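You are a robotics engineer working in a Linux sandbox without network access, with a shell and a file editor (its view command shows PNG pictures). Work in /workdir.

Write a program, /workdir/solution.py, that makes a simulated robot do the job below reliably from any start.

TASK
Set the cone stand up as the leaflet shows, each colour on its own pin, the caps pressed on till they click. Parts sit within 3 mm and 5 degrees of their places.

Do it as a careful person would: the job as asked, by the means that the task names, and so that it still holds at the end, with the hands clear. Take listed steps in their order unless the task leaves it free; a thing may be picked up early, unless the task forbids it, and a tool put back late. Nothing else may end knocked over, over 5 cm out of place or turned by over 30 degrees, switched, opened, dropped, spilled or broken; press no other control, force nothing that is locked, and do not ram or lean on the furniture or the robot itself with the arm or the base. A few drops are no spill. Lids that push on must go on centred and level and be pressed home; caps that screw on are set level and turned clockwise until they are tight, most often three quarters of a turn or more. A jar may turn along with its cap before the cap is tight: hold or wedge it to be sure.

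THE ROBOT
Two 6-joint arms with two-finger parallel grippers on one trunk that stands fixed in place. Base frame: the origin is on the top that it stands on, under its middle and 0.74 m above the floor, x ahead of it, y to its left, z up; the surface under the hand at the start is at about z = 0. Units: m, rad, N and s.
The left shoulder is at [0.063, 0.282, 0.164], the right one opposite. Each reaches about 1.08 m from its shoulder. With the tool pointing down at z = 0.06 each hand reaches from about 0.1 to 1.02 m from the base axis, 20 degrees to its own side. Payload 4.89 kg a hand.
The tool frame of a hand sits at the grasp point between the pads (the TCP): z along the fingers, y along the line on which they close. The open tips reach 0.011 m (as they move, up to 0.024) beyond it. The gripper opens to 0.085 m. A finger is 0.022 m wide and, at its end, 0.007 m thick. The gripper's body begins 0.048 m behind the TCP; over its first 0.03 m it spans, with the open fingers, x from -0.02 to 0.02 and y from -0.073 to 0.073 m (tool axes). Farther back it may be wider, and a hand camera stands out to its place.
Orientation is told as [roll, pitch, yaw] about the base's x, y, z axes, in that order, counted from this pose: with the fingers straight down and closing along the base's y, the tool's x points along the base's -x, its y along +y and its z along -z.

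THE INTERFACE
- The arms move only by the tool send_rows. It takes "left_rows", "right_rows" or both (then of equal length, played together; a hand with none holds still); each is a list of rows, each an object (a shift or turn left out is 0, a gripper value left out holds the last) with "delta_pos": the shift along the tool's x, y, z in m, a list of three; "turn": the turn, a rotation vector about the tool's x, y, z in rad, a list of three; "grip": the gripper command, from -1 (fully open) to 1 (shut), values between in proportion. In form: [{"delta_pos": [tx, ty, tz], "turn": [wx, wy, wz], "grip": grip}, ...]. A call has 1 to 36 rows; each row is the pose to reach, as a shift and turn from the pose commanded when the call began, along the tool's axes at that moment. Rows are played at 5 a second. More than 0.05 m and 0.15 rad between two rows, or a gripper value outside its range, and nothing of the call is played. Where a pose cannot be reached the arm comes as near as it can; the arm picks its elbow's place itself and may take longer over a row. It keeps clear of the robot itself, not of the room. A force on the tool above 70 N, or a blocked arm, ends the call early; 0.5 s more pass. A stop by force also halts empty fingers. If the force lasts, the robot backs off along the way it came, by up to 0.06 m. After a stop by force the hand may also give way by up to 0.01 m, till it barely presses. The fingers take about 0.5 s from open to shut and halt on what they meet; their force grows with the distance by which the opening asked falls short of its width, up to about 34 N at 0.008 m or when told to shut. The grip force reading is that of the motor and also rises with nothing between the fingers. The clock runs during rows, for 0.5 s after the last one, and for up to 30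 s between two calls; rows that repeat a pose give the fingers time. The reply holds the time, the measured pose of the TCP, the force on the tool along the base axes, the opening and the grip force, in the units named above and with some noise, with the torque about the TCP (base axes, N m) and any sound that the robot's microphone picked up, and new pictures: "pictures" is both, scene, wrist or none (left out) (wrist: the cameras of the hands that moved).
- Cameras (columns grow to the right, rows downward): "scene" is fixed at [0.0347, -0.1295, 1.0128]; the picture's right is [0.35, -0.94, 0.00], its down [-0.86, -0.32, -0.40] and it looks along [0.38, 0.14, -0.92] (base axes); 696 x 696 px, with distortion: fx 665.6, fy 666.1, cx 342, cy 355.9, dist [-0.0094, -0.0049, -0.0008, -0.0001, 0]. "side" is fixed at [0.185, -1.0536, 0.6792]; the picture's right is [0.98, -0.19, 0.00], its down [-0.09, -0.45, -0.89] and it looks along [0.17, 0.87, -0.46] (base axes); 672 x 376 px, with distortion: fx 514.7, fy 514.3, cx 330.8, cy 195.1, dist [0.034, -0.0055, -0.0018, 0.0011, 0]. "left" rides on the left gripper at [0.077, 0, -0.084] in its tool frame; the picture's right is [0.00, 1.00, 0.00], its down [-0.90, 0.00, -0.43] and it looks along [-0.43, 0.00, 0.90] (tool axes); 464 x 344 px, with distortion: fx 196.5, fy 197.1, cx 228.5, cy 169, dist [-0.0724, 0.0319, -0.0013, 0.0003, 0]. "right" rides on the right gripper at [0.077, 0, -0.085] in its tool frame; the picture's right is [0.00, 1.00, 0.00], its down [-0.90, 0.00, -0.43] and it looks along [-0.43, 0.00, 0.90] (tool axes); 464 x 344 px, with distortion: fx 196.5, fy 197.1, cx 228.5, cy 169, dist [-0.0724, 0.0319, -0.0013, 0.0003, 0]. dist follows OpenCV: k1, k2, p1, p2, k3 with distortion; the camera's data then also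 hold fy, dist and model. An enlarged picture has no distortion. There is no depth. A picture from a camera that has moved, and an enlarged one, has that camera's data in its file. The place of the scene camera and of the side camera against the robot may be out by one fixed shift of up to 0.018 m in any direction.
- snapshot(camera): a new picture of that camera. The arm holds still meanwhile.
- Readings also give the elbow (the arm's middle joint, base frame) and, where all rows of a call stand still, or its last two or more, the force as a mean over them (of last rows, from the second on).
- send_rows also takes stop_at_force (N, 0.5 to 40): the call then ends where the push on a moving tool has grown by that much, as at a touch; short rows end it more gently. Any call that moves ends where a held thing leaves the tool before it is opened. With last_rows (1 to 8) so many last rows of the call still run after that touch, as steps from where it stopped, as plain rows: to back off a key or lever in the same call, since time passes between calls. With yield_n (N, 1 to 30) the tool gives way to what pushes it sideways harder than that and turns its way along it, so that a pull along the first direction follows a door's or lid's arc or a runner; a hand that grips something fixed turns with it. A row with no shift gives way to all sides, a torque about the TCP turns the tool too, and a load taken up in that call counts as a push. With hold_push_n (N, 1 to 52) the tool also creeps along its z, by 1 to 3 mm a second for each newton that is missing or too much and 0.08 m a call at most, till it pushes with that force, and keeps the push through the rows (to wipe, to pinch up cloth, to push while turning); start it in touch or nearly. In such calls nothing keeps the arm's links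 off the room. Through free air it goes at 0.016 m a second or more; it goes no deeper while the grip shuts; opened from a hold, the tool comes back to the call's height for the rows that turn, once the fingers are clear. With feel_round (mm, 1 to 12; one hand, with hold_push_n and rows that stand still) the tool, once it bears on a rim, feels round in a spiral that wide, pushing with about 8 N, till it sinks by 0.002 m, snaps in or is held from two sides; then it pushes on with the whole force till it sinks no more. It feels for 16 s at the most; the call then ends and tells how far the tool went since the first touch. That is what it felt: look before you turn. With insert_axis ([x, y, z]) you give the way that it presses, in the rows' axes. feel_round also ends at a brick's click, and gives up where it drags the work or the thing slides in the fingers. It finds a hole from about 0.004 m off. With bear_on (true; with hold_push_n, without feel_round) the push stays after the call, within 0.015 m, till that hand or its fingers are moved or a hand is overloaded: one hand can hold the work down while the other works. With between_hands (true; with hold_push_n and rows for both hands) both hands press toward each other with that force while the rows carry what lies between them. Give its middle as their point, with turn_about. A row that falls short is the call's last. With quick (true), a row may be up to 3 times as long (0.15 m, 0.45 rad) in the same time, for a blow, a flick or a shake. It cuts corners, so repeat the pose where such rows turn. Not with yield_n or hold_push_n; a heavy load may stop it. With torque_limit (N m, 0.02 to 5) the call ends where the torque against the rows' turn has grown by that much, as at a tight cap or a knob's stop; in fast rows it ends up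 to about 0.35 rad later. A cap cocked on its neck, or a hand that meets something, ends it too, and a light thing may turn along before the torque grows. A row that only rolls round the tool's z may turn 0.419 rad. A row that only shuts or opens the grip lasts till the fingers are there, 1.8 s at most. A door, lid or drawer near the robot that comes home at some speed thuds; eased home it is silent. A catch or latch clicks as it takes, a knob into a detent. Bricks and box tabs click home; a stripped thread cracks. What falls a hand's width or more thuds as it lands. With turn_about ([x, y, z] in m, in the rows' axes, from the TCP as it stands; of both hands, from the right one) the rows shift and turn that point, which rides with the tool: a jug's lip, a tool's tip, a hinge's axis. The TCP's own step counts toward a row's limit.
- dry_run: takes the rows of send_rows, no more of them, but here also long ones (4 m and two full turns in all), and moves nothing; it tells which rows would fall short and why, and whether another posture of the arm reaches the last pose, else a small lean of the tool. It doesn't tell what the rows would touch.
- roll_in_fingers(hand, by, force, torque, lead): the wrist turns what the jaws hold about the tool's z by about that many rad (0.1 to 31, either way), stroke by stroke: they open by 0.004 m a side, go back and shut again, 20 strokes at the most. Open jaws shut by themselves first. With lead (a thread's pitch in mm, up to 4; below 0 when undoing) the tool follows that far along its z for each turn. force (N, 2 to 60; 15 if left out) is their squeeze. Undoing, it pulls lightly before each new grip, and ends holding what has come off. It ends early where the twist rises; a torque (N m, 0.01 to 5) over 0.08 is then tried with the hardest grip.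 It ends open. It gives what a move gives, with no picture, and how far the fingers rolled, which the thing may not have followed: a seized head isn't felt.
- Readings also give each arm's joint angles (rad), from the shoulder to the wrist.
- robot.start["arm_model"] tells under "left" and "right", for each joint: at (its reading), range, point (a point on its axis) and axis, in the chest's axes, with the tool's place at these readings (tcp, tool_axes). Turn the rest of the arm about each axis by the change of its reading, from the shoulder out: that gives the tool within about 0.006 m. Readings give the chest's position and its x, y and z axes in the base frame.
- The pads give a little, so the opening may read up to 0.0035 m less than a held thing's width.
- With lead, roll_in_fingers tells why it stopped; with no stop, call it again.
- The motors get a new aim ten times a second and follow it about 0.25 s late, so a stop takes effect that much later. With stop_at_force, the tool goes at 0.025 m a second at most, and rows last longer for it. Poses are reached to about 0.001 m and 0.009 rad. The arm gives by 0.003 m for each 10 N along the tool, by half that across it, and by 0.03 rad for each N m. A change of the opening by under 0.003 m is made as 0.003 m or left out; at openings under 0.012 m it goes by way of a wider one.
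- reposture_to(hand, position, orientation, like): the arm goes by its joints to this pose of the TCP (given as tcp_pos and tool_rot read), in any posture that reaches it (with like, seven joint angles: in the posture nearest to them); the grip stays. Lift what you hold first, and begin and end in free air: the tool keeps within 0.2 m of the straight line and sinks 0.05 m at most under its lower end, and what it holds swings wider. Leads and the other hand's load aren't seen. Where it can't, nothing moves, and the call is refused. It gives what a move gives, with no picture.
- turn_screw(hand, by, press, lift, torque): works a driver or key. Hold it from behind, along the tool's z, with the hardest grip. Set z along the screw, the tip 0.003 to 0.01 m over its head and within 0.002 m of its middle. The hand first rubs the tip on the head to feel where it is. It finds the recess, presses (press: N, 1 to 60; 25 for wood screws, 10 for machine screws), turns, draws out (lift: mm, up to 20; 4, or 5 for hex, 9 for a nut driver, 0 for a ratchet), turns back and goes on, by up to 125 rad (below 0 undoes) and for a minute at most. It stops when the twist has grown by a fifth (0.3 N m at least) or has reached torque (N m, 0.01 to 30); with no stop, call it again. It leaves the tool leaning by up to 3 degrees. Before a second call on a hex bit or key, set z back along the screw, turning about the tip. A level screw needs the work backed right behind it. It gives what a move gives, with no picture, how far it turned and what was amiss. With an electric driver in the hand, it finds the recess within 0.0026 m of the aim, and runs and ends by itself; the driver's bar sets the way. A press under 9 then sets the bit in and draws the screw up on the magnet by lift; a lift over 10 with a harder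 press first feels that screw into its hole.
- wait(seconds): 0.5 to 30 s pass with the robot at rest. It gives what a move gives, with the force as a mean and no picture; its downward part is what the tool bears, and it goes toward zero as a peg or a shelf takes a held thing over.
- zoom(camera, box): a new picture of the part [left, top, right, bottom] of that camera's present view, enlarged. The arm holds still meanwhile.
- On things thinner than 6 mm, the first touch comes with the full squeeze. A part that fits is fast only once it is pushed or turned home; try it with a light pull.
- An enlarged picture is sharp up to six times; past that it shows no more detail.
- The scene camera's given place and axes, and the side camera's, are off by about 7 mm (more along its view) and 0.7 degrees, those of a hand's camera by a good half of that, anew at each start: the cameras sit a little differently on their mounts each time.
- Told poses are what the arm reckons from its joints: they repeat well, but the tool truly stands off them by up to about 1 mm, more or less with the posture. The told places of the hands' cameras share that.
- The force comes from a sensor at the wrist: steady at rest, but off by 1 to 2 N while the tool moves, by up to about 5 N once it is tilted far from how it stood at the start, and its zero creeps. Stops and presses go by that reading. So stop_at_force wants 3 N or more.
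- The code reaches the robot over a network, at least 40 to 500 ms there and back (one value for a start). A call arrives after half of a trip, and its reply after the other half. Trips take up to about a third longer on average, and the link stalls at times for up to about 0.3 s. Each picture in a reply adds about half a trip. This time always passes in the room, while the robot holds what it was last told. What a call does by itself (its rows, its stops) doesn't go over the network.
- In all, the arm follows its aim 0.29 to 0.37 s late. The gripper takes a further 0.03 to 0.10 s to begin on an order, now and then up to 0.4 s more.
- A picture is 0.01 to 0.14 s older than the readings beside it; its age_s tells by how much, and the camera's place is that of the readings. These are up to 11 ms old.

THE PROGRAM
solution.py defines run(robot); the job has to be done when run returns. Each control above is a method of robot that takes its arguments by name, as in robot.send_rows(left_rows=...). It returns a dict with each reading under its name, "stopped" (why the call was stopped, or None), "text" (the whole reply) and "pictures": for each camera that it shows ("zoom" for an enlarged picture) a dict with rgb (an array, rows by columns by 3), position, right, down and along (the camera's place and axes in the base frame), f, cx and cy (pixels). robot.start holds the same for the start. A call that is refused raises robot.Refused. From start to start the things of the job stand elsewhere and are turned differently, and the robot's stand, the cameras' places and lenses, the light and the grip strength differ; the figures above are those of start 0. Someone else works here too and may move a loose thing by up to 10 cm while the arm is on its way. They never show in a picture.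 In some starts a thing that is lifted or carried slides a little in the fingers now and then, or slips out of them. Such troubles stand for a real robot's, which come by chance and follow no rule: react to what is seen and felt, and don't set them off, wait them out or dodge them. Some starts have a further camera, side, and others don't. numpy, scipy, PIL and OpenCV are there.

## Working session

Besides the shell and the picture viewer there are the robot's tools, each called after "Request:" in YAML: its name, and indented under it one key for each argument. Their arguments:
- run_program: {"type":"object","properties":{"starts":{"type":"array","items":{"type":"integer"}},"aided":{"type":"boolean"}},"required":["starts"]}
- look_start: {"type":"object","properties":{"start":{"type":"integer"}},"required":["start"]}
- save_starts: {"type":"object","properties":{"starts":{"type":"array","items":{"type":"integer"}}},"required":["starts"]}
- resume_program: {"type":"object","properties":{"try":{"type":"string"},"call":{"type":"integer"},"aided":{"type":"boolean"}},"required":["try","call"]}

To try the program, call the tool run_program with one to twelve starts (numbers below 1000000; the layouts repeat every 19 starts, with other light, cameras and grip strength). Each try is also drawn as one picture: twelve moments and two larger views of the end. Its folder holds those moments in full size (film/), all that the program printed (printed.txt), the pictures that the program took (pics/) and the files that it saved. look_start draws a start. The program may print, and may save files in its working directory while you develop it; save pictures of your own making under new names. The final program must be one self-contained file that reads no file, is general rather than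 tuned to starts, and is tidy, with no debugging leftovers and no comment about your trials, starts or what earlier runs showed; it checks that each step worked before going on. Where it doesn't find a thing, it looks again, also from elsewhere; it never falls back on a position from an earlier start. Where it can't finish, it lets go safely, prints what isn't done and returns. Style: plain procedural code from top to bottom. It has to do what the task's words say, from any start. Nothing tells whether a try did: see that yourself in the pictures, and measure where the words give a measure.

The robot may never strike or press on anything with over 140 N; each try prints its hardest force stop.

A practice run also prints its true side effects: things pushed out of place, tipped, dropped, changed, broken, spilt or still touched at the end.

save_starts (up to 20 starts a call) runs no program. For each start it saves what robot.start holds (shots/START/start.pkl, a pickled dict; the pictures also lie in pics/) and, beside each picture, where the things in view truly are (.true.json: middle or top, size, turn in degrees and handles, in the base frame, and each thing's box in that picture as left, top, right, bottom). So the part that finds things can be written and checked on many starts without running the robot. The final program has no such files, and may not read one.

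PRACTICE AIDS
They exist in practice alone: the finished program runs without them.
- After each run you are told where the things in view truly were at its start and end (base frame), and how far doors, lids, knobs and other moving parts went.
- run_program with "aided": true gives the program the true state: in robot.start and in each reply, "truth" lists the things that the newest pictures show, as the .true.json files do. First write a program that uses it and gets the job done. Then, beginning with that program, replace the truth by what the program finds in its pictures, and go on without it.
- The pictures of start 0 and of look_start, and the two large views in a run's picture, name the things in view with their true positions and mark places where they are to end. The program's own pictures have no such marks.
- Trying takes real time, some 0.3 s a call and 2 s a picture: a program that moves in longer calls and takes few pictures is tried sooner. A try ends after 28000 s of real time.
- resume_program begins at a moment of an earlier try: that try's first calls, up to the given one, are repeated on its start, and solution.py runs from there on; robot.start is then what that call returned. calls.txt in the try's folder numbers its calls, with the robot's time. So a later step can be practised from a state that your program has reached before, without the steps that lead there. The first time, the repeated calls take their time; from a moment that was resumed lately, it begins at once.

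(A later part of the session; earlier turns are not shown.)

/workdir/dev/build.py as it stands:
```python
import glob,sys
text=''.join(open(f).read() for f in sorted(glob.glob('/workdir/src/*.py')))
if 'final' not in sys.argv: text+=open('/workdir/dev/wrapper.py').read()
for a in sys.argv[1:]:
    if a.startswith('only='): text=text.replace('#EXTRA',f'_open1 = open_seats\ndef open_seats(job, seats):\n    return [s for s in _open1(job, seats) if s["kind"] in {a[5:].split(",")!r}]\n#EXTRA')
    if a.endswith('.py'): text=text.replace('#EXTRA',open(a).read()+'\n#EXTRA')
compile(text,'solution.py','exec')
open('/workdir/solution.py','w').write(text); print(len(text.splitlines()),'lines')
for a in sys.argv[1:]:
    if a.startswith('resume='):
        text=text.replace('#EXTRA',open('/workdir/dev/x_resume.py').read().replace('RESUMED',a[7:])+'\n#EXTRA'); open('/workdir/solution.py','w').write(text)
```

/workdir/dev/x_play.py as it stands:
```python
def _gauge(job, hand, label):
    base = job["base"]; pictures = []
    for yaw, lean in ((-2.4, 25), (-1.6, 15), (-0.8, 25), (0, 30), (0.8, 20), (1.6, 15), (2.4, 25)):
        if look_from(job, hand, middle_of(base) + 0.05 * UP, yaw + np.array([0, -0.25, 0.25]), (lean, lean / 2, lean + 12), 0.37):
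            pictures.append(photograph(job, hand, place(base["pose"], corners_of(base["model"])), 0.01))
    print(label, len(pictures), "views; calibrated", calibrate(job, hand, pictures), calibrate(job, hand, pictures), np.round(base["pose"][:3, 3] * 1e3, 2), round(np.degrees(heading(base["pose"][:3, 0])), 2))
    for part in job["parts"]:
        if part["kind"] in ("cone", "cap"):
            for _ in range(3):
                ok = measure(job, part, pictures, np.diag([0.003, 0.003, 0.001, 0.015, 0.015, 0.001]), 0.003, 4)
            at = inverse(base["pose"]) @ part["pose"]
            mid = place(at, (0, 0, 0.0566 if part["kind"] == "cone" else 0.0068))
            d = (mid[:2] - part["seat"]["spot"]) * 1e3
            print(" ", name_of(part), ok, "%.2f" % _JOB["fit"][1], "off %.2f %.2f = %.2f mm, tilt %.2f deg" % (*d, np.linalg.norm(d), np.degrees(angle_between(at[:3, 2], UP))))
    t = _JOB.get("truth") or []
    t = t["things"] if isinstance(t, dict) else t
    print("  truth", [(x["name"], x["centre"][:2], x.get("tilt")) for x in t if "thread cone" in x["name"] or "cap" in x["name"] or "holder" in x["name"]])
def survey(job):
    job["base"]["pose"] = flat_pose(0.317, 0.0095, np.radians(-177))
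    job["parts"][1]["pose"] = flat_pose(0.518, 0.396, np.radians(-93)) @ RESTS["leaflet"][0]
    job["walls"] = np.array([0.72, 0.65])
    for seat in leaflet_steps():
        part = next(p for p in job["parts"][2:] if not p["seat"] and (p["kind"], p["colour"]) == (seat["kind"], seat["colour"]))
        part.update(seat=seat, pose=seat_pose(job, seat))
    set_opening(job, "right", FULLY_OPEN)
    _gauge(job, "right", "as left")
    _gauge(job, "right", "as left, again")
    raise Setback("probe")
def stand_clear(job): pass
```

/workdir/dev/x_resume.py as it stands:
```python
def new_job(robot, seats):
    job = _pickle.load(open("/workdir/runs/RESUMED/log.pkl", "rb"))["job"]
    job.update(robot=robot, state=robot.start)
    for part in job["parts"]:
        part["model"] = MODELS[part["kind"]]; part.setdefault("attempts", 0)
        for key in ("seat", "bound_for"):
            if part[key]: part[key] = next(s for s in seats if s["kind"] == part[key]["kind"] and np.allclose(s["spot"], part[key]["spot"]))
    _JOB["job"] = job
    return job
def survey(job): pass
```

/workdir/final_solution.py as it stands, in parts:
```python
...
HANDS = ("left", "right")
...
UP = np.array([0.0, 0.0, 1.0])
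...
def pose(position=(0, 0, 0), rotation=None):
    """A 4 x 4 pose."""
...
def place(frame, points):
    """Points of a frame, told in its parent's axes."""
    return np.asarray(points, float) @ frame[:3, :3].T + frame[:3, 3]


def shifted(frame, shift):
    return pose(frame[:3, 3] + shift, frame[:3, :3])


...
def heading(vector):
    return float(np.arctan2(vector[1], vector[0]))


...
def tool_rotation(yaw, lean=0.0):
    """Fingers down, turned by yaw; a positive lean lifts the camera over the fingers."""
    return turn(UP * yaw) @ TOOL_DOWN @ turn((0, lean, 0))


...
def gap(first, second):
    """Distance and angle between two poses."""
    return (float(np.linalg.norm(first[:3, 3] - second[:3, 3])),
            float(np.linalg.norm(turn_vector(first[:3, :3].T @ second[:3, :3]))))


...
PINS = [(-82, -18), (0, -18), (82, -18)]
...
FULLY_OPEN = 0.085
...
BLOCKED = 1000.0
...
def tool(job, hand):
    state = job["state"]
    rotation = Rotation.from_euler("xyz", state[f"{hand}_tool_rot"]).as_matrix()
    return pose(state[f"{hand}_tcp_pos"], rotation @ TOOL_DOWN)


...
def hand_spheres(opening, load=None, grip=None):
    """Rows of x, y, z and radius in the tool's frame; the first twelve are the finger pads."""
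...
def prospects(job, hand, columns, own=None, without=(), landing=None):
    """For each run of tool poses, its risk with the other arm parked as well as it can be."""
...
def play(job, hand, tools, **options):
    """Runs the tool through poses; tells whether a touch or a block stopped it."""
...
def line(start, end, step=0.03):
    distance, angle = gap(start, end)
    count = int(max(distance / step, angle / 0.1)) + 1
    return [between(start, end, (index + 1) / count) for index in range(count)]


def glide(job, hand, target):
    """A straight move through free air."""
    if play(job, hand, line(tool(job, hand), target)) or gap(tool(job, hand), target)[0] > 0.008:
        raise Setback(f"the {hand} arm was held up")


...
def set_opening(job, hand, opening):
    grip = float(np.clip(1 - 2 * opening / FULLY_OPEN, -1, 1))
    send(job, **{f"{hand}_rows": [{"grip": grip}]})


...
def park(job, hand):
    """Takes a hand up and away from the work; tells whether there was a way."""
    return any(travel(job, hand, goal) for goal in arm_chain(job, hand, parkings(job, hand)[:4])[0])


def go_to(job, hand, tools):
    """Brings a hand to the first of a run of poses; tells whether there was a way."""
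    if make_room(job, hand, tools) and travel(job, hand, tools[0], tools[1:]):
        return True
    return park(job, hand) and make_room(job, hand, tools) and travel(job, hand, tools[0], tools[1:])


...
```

```bash
cd /workdir && python3 - <<'EOF'
s=open('dev/x_play.py').read()
s=s.replace('def survey(job):\n','def survey(job):\n    job["lenses"] = {h: job["robot"].snapshot(camera=h)["pictures"][h] for h in HANDS}\n')
open('dev/x_play.py','w').write(s)
EOF
python3 dev/build.py dev/x_play.py
```

```text
2137 lines
```

Request:
resume_program:
  try: "033_start120"
  call: 744
  aided: true

```text
start 120: the program ran to its end; ended at 1122 s after 59 calls; force stops 0; side effects: none; picture: runs/035_start120/film.png
truly, at the start (base frame, m): stand base middle [0.317, 0.009, 0.073], turned -177.0 degrees; cone holder middle [0.057, 0.128, 0.021], turned 4.0 degrees; red thread cone middle [0.265, -0.257, 0.057], turned 161.0 degrees; cone holder middle [0.222, 0.355, 0.021], turned -136.0 degrees; teal thread cone middle [0.462, -0.135, 0.057], turned -76.0 degrees; cone holder middle [0.215, 0.145, 0.021], turned -130.0 degrees; yellow thread cone middle [0.072, -0.095, 0.057], turned -169.0 degrees; square mast middle [0.143, 0.138, 0.006], turned 54.0 degrees; thread guide middle [0.349, 0.256, 0.022], turned -100.0 degrees; cone cap middle [0.169, -0.151, 0.007], turned -17.0 degrees; cone cap middle [0.109, -0.291, 0.007], turned 3.0 degrees; cone cap middle [0.171, -0.276, 0.007], turned 19.0 degrees; leaflet middle [0.518, 0.396, 0.133], turned -93.0 degrees; press spindle middle [0.298, -0.45, 0.069], turned -90.0 degrees
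truly, at the end (base frame, m): stand base middle [0.317, 0.01, 0.073], turned -177.0 degrees; cone holder middle [0.399, 0.031, 0.039], turned 54.0 degrees; red thread cone middle [0.4, 0.03, 0.079], turned 76.0 degrees; cone holder middle [0.234, 0.023, 0.039], turned 81.0 degrees; teal thread cone middle [0.316, 0.027, 0.079], turned -123.0 degrees; cone holder middle [0.316, 0.028, 0.039], turned -79.0 degrees; yellow thread cone middle [0.235, 0.023, 0.079], turned 107.0 degrees; square mast middle [0.319, -0.034, 0.143], turned 93.0 degrees; thread guide middle [0.319, -0.034, 0.265], turned 2.0 degrees; cone cap middle [0.398, 0.032, 0.142], turned 23.0 degrees; cone cap middle [0.316, 0.028, 0.142], turned 113.0 degrees; cone cap middle [0.234, 0.023, 0.142], turned 154.0 degrees; leaflet middle [0.518, 0.396, 0.133], turned -93.0 degrees
as left 7 views; calibrated True True [318.9   9.9  -0.8] -177.64
  red cone True 0.79 off -1.17 1.50 = 1.90 mm, tilt 1.06 deg
  teal cone True 0.78 off 0.80 1.18 = 1.43 mm, tilt 0.59 deg
  yellow cone True 0.76 off 0.38 0.40 = 0.55 mm, tilt 0.79 deg
  cap True 0.82 off 0.54 0.15 = 0.56 mm, tilt 0.72 deg
  cap True 0.84 off 0.02 0.18 = 0.18 mm, tilt 0.67 deg
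  cap True 0.82 off -0.51 0.18 = 0.54 mm, tilt 1.35 deg
  truth [('cone holder', [0.399, 0.031], 0), ('red thread cone', [0.4, 0.03], 0), ('cone holder', [0.234, 0.023], 0), ('teal thread cone', [0.316, 0.027], 0), ('cone holder', [0.316, 0.028], 0), ('yellow thread cone', [0.235, 0.023], 0), ('cone cap', [0.398, 0.032], 0), ('cone cap', [0.316, 0.028], 0), ('cone cap', [0.234, 0.023], 0)]
as left, again 7 views; calibrated True True [318.9   9.9   0.2] -177.89
  red cone True 0.81 off -1.24 1.39 = 1.86 mm, tilt 0.85 deg
  teal cone True 0.83 off 0.42 0.20 = 0.47 mm, tilt 0.98 deg
  yellow cone True 0.81 off 0.40 0.62 = 0.74 mm, tilt 0.90 deg
  cap True 0.85 off 0.31 -0.17 = 0.35 mm, tilt 0.47 deg
  cap True 0.87 off 0.27 -0.12 = 0.29 mm, tilt 1.15 deg
  cap True 0.84 off 0.21 -0.19 = 0.29 mm, tilt 1.46 deg
  truth [('cone holder', [0.399, 0.031], 0), ('red thread cone', [0.4, 0.03], 0), ('cone holder', [0.234, 0.023], 0), ('teal thread cone', [0.316, 0.027], 0), ('cone holder', [0.316, 0.028], 0), ('yellow thread cone', [0.235, 0.023], 0), ('cone cap', [0.398, 0.032], 0), ('cone cap', [0.316, 0.028], 0), ('cone cap', [0.234, 0.023], 0)]
Stopping: probe
Not done: holder, holder, holder, red cone, teal cone, yellow cone, cap, cap, cap, mast, guide
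```

```bash
cd /workdir && python3 - <<'EOF'
s=open('dev/x_play.py').read()
s=s.replace('''    _gauge(job, "right", "as left, again")
''','''    for pushes in (((0, 0), (1, 90), (2, 180)), ((0, 90), (2, 90)), ((0, -90), (2, -90))):
        for index, degrees in pushes: _push(job, index, degrees)
        set_opening(job, "right", FULLY_OPEN)
        _gauge(job, "right", f"pushed {pushes}")
''').replace('"as left")','"")').replace('if part["kind"] in ("cone", "cap")','if part["kind"] == "cone"').replace(' or "holder" in x["name"]','').replace('(x["name"], x["centre"][:2], x.get("tilt"))','(x["name"][:8], *x["centre"][:2])')
s=s.replace('def survey(job):','''def _push(job, index, degrees):
    base = job["base"]["pose"]
    way = base[:3, :3] @ np.array([np.cos(np.radians(degrees)), np.sin(np.radians(degrees)), 0])
    spot = place(base, (*np.array(PINS[index]) / 1000, 0.045)) - 0.048 * way
    poses = []
    for lean in (35, 45, 55):
        for side in (1, -1):
            r = tool_rotation(heading(way * side), np.radians(lean * side))
            poses.append(pose(spot - 0.024 * r[:3, 2], r))
    runs = np.array([[shifted(p, -way * d + UP * d * 1.5) for d in (0.08, 0.06, 0.04, 0.02, 0)] for p in poses])
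    ways = sorted([(c, h, r) for h in HANDS for c, r in zip(prospects(job, h, runs, hand_spheres(0)), runs)], key=lambda w: w[0])
    for c, h, r in ways[:3]:
        set_opening(job, h, 0)
        if c < BLOCKED and go_to(job, h, r):
            glide(job, h, r[-1])
            hit = play(job, h, line(r[-1], shifted(r[-1], 0.03 * way), 0.001), stop_at_force=3)
            print("push", index, degrees, hit, round(gap(tool(job, h), r[-1])[0] * 1e3, 1))
            glide(job, h, r[-1]); glide(job, h, r[0]); park(job, h)
            return
    print("no push", index, degrees)
def survey(job):''')
open('dev/x_play2.py','w').write(s)
EOF
python3 dev/build.py dev/x_play2.py
```

```text
2160 lines
```

Request:
resume_program:
  try: "033_start120"
  call: 744
  aided: true

```text
start 120: the program ran to its end; ended at 1230 s after 143 calls; force stops 0; side effects: none; picture: runs/036_start120/film.png
truly, at the start (base frame, m): stand base middle [0.317, 0.009, 0.073], turned -177.0 degrees; cone holder middle [0.057, 0.128, 0.021], turned 4.0 degrees; red thread cone middle [0.265, -0.257, 0.057], turned 161.0 degrees; cone holder middle [0.222, 0.355, 0.021], turned -136.0 degrees; teal thread cone middle [0.462, -0.135, 0.057], turned -76.0 degrees; cone holder middle [0.215, 0.145, 0.021], turned -130.0 degrees; yellow thread cone middle [0.072, -0.095, 0.057], turned -169.0 degrees; square mast middle [0.143, 0.138, 0.006], turned 54.0 degrees; thread guide middle [0.349, 0.256, 0.022], turned -100.0 degrees; cone cap middle [0.169, -0.151, 0.007], turned -17.0 degrees; cone cap middle [0.109, -0.291, 0.007], turned 3.0 degrees; cone cap middle [0.171, -0.276, 0.007], turned 19.0 degrees; leaflet middle [0.518, 0.396, 0.133], turned -93.0 degrees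; press spindle middle [0.298, -0.45, 0.069], turned -90.0 degrees
truly, at the end (base frame, m): stand base middle [0.317, 0.01, 0.073], turned -177.0 degrees; cone holder middle [0.399, 0.031, 0.039], turned 54.0 degrees; red thread cone middle [0.4, 0.03, 0.079], turned 76.0 degrees; cone holder middle [0.234, 0.023, 0.039], turned 81.0 degrees; teal thread cone middle [0.316, 0.027, 0.079], turned -123.0 degrees; cone holder middle [0.316, 0.028, 0.039], turned -79.0 degrees; yellow thread cone middle [0.235, 0.023, 0.079], turned 107.0 degrees; square mast middle [0.319, -0.034, 0.143], turned 93.0 degrees; thread guide middle [0.319, -0.034, 0.265], turned 2.0 degrees; cone cap middle [0.398, 0.032, 0.142], turned 23.0 degrees; cone cap middle [0.316, 0.028, 0.142], turned 113.0 degrees; cone cap middle [0.234, 0.023, 0.142], turned 154.0 degrees; leaflet middle [0.518, 0.396, 0.133], turned -93.0 degrees
 7 views; calibrated True True [318.9   9.8   0.1] -177.42
  red cone True 0.80 off -1.30 1.52 = 2.00 mm, tilt 0.92 deg
  teal cone True 0.74 off 0.58 0.51 = 0.77 mm, tilt 0.68 deg
  yellow cone True 0.77 off 0.39 0.75 = 0.84 mm, tilt 0.99 deg
  truth [('red thre', 0.4, 0.03), ('teal thr', 0.316, 0.027), ('yellow t', 0.235, 0.023), ('cone cap', 0.398, 0.032), ('cone cap', 0.316, 0.028), ('cone cap', 0.234, 0.023)]
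no push 0 0
no push 1 90
no push 2 180
pushed ((0, 0), (1, 90), (2, 180)) 7 views; calibrated True True [318.9   9.8  -0.7] -177.57
  red cone True 0.81 off -1.29 1.54 = 2.01 mm, tilt 0.90 deg
  teal cone True 0.78 off 0.71 1.02 = 1.24 mm, tilt 0.27 deg
  yellow cone True 0.78 off 0.31 0.84 = 0.90 mm, tilt 1.05 deg
  truth [('red thre', 0.4, 0.03), ('teal thr', 0.316, 0.027), ('yellow t', 0.235, 0.023), ('cone cap', 0.398, 0.032), ('cone cap', 0.316, 0.028), ('cone cap', 0.234, 0.023)]
no push 0 90
no push 2 90
pushed ((0, 90), (2, 90)) 7 views; calibrated True True [319.    9.9   0.3] -177.77
  red cone True 0.80 off -1.36 1.52 = 2.04 mm, tilt 0.86 deg
  teal cone True 0.80 off 0.62 1.65 = 1.76 mm, tilt 1.04 deg
  yellow cone True 0.76 off 0.41 0.71 = 0.82 mm, tilt 0.97 deg
  truth [('red thre', 0.4, 0.03), ('teal thr', 0.316, 0.027), ('yellow t', 0.235, 0.023), ('cone cap', 0.398, 0.032), ('cone cap', 0.316, 0.028), ('cone cap', 0.234, 0.023)]
no push 0 -90
no push 2 -90
pushed ((0, -90), (2, -90)) 7 views; calibrated True True [318.9   9.8  -0.5] -177.56
  red cone True 0.78 off -1.01 1.52 = 1.83 mm, tilt 1.06 deg
  teal cone True 0.78 off 0.96 0.81 = 1.26 mm, tilt 0.77 deg
  yellow cone True 0.72 off 0.27 0.47 = 0.54 mm, tilt 0.65 deg
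  truth [('red thre', 0.4, 0.03), ('teal thr', 0.316, 0.027), ('yellow t', 0.235, 0.023), ('cone cap', 0.398, 0.032), ('cone cap', 0.316, 0.028), ('cone cap', 0.234, 0.023)]
Stopping: probe
Not done: holder, holder, holder, red cone, teal cone, yellow cone, cap, cap, cap, mast, guide
```

```bash
cd /workdir && sed -i 's/heading(way \* side)/heading(-way * side)/; /_gauge(job, "right", "")/d' dev/x_play2.py && python3 dev/build.py dev/x_play2.py
```

```text
2159 lines
```

Request:
resume_program:
  try: "033_start120"
  call: 744
  aided: true

```text
start 120: the program ran to its end; ended at 1266 s after 147 calls; force stops 0; side effects: none; picture: runs/037_start120/film.png
truly, at the start (base frame, m): stand base middle [0.317, 0.009, 0.073], turned -177.0 degrees; cone holder middle [0.057, 0.128, 0.021], turned 4.0 degrees; red thread cone middle [0.265, -0.257, 0.057], turned 161.0 degrees; cone holder middle [0.222, 0.355, 0.021], turned -136.0 degrees; teal thread cone middle [0.462, -0.135, 0.057], turned -76.0 degrees; cone holder middle [0.215, 0.145, 0.021], turned -130.0 degrees; yellow thread cone middle [0.072, -0.095, 0.057], turned -169.0 degrees; square mast middle [0.143, 0.138, 0.006], turned 54.0 degrees; thread guide middle [0.349, 0.256, 0.022], turned -100.0 degrees; cone cap middle [0.169, -0.151, 0.007], turned -17.0 degrees; cone cap middle [0.109, -0.291, 0.007], turned 3.0 degrees; cone cap middle [0.171, -0.276, 0.007], turned 19.0 degrees; leaflet middle [0.518, 0.396, 0.133], turned -93.0 degrees; press spindle middle [0.298, -0.45, 0.069], turned -90.0 degrees
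truly, at the end (base frame, m): stand base middle [0.317, 0.01, 0.073], turned -177.0 degrees; cone holder middle [0.398, 0.032, 0.039], turned 54.0 degrees; red thread cone middle [0.398, 0.034, 0.079], turned 77.0 degrees; cone holder middle [0.234, 0.024, 0.039], turned 82.0 degrees; teal thread cone middle [0.316, 0.026, 0.079], turned -123.0 degrees; cone holder middle [0.316, 0.027, 0.039], turned -79.0 degrees; yellow thread cone middle [0.234, 0.026, 0.079], turned 108.0 degrees; square mast middle [0.319, -0.034, 0.143], turned 93.0 degrees; thread guide middle [0.319, -0.034, 0.265], turned 2.0 degrees; cone cap middle [0.398, 0.032, 0.142], turned 23.0 degrees; cone cap middle [0.316, 0.028, 0.142], turned 113.0 degrees; cone cap middle [0.234, 0.023, 0.142], turned 154.0 degrees; leaflet middle [0.518, 0.396, 0.133], turned -93.0 degrees
no push 0 0
push 1 90 True 13.1
no push 2 180
pushed ((0, 0), (1, 90), (2, 180)) 7 views; calibrated True True [319.    9.8  -0.6] -177.73
  red cone True 0.80 off -1.12 1.40 = 1.79 mm, tilt 1.06 deg
  teal cone True 0.77 off 0.66 2.69 = 2.77 mm, tilt 1.10 deg
  yellow cone True 0.73 off 0.34 0.44 = 0.56 mm, tilt 0.69 deg
  truth [('red thre', 0.4, 0.03), ('teal thr', 0.316, 0.026), ('yellow t', 0.235, 0.023), ('cone cap', 0.398, 0.032), ('cone cap', 0.316, 0.028), ('cone cap', 0.234, 0.023)]
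push 0 90 True 12.7
push 2 90 True 15.8
pushed ((0, 90), (2, 90)) 7 views; calibrated True True [319.    9.9  -0.9] -177.82
  red cone True 0.80 off -0.42 1.96 = 2.01 mm, tilt 0.92 deg
  teal cone True 0.76 off 0.80 1.24 = 1.48 mm, tilt 0.76 deg
  yellow cone True 0.79 off 0.38 1.73 = 1.77 mm, tilt 0.75 deg
  truth [('red thre', 0.399, 0.03), ('teal thr', 0.316, 0.026), ('yellow t', 0.235, 0.021), ('cone cap', 0.398, 0.032), ('cone cap', 0.316, 0.028), ('cone cap', 0.234, 0.023)]
push 0 -90 True 16.5
push 2 -90 True 13.3
pushed ((0, -90), (2, -90)) 7 views; calibrated True True [318.9   9.8   0.3] -177.55
  red cone True 0.83 off -0.78 -1.94 = 2.09 mm, tilt 0.41 deg
  teal cone True 0.82 off 0.58 1.06 = 1.21 mm, tilt 1.04 deg
  yellow cone True 0.81 off 0.69 -1.71 = 1.85 mm, tilt 1.01 deg
  truth [('red thre', 0.398, 0.034), ('teal thr', 0.316, 0.026), ('yellow t', 0.234, 0.026), ('cone cap', 0.398, 0.032), ('cone cap', 0.316, 0.028), ('cone cap', 0.234, 0.023)]
Stopping: probe
Not done: holder, holder, holder, red cone, teal cone, yellow cone, cap, cap, cap, mast, guide
```

```bash
cd /workdir && python3 dev/build.py final && cmp solution.py runs/033_start999331/solution.py && cmp solution.py runs/032_start105/solution.py && echo "identical to the tested file" && rm final_solution.py && grep -nE "DEV|_log|pickle|open\(|truth|imwrite" solution.py; grep -n "^import\|^from\|print(" solution.py
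```

```text
2000 lines
identical to the tested file
7:import itertools
9:import cv2
10:import numpy as np
11:from scipy.linalg import block_diag
12:from scipy.spatial import cKDTree
13:from scipy.spatial.transform import Rotation
1967:            print(setback)
1986:                print(f"{told}; trying again")
1997:        print(f"Stopping: {setback}")
2000:    print("Not done: " + ", ".join(undone) if undone else "The cone stand is set up.")
```

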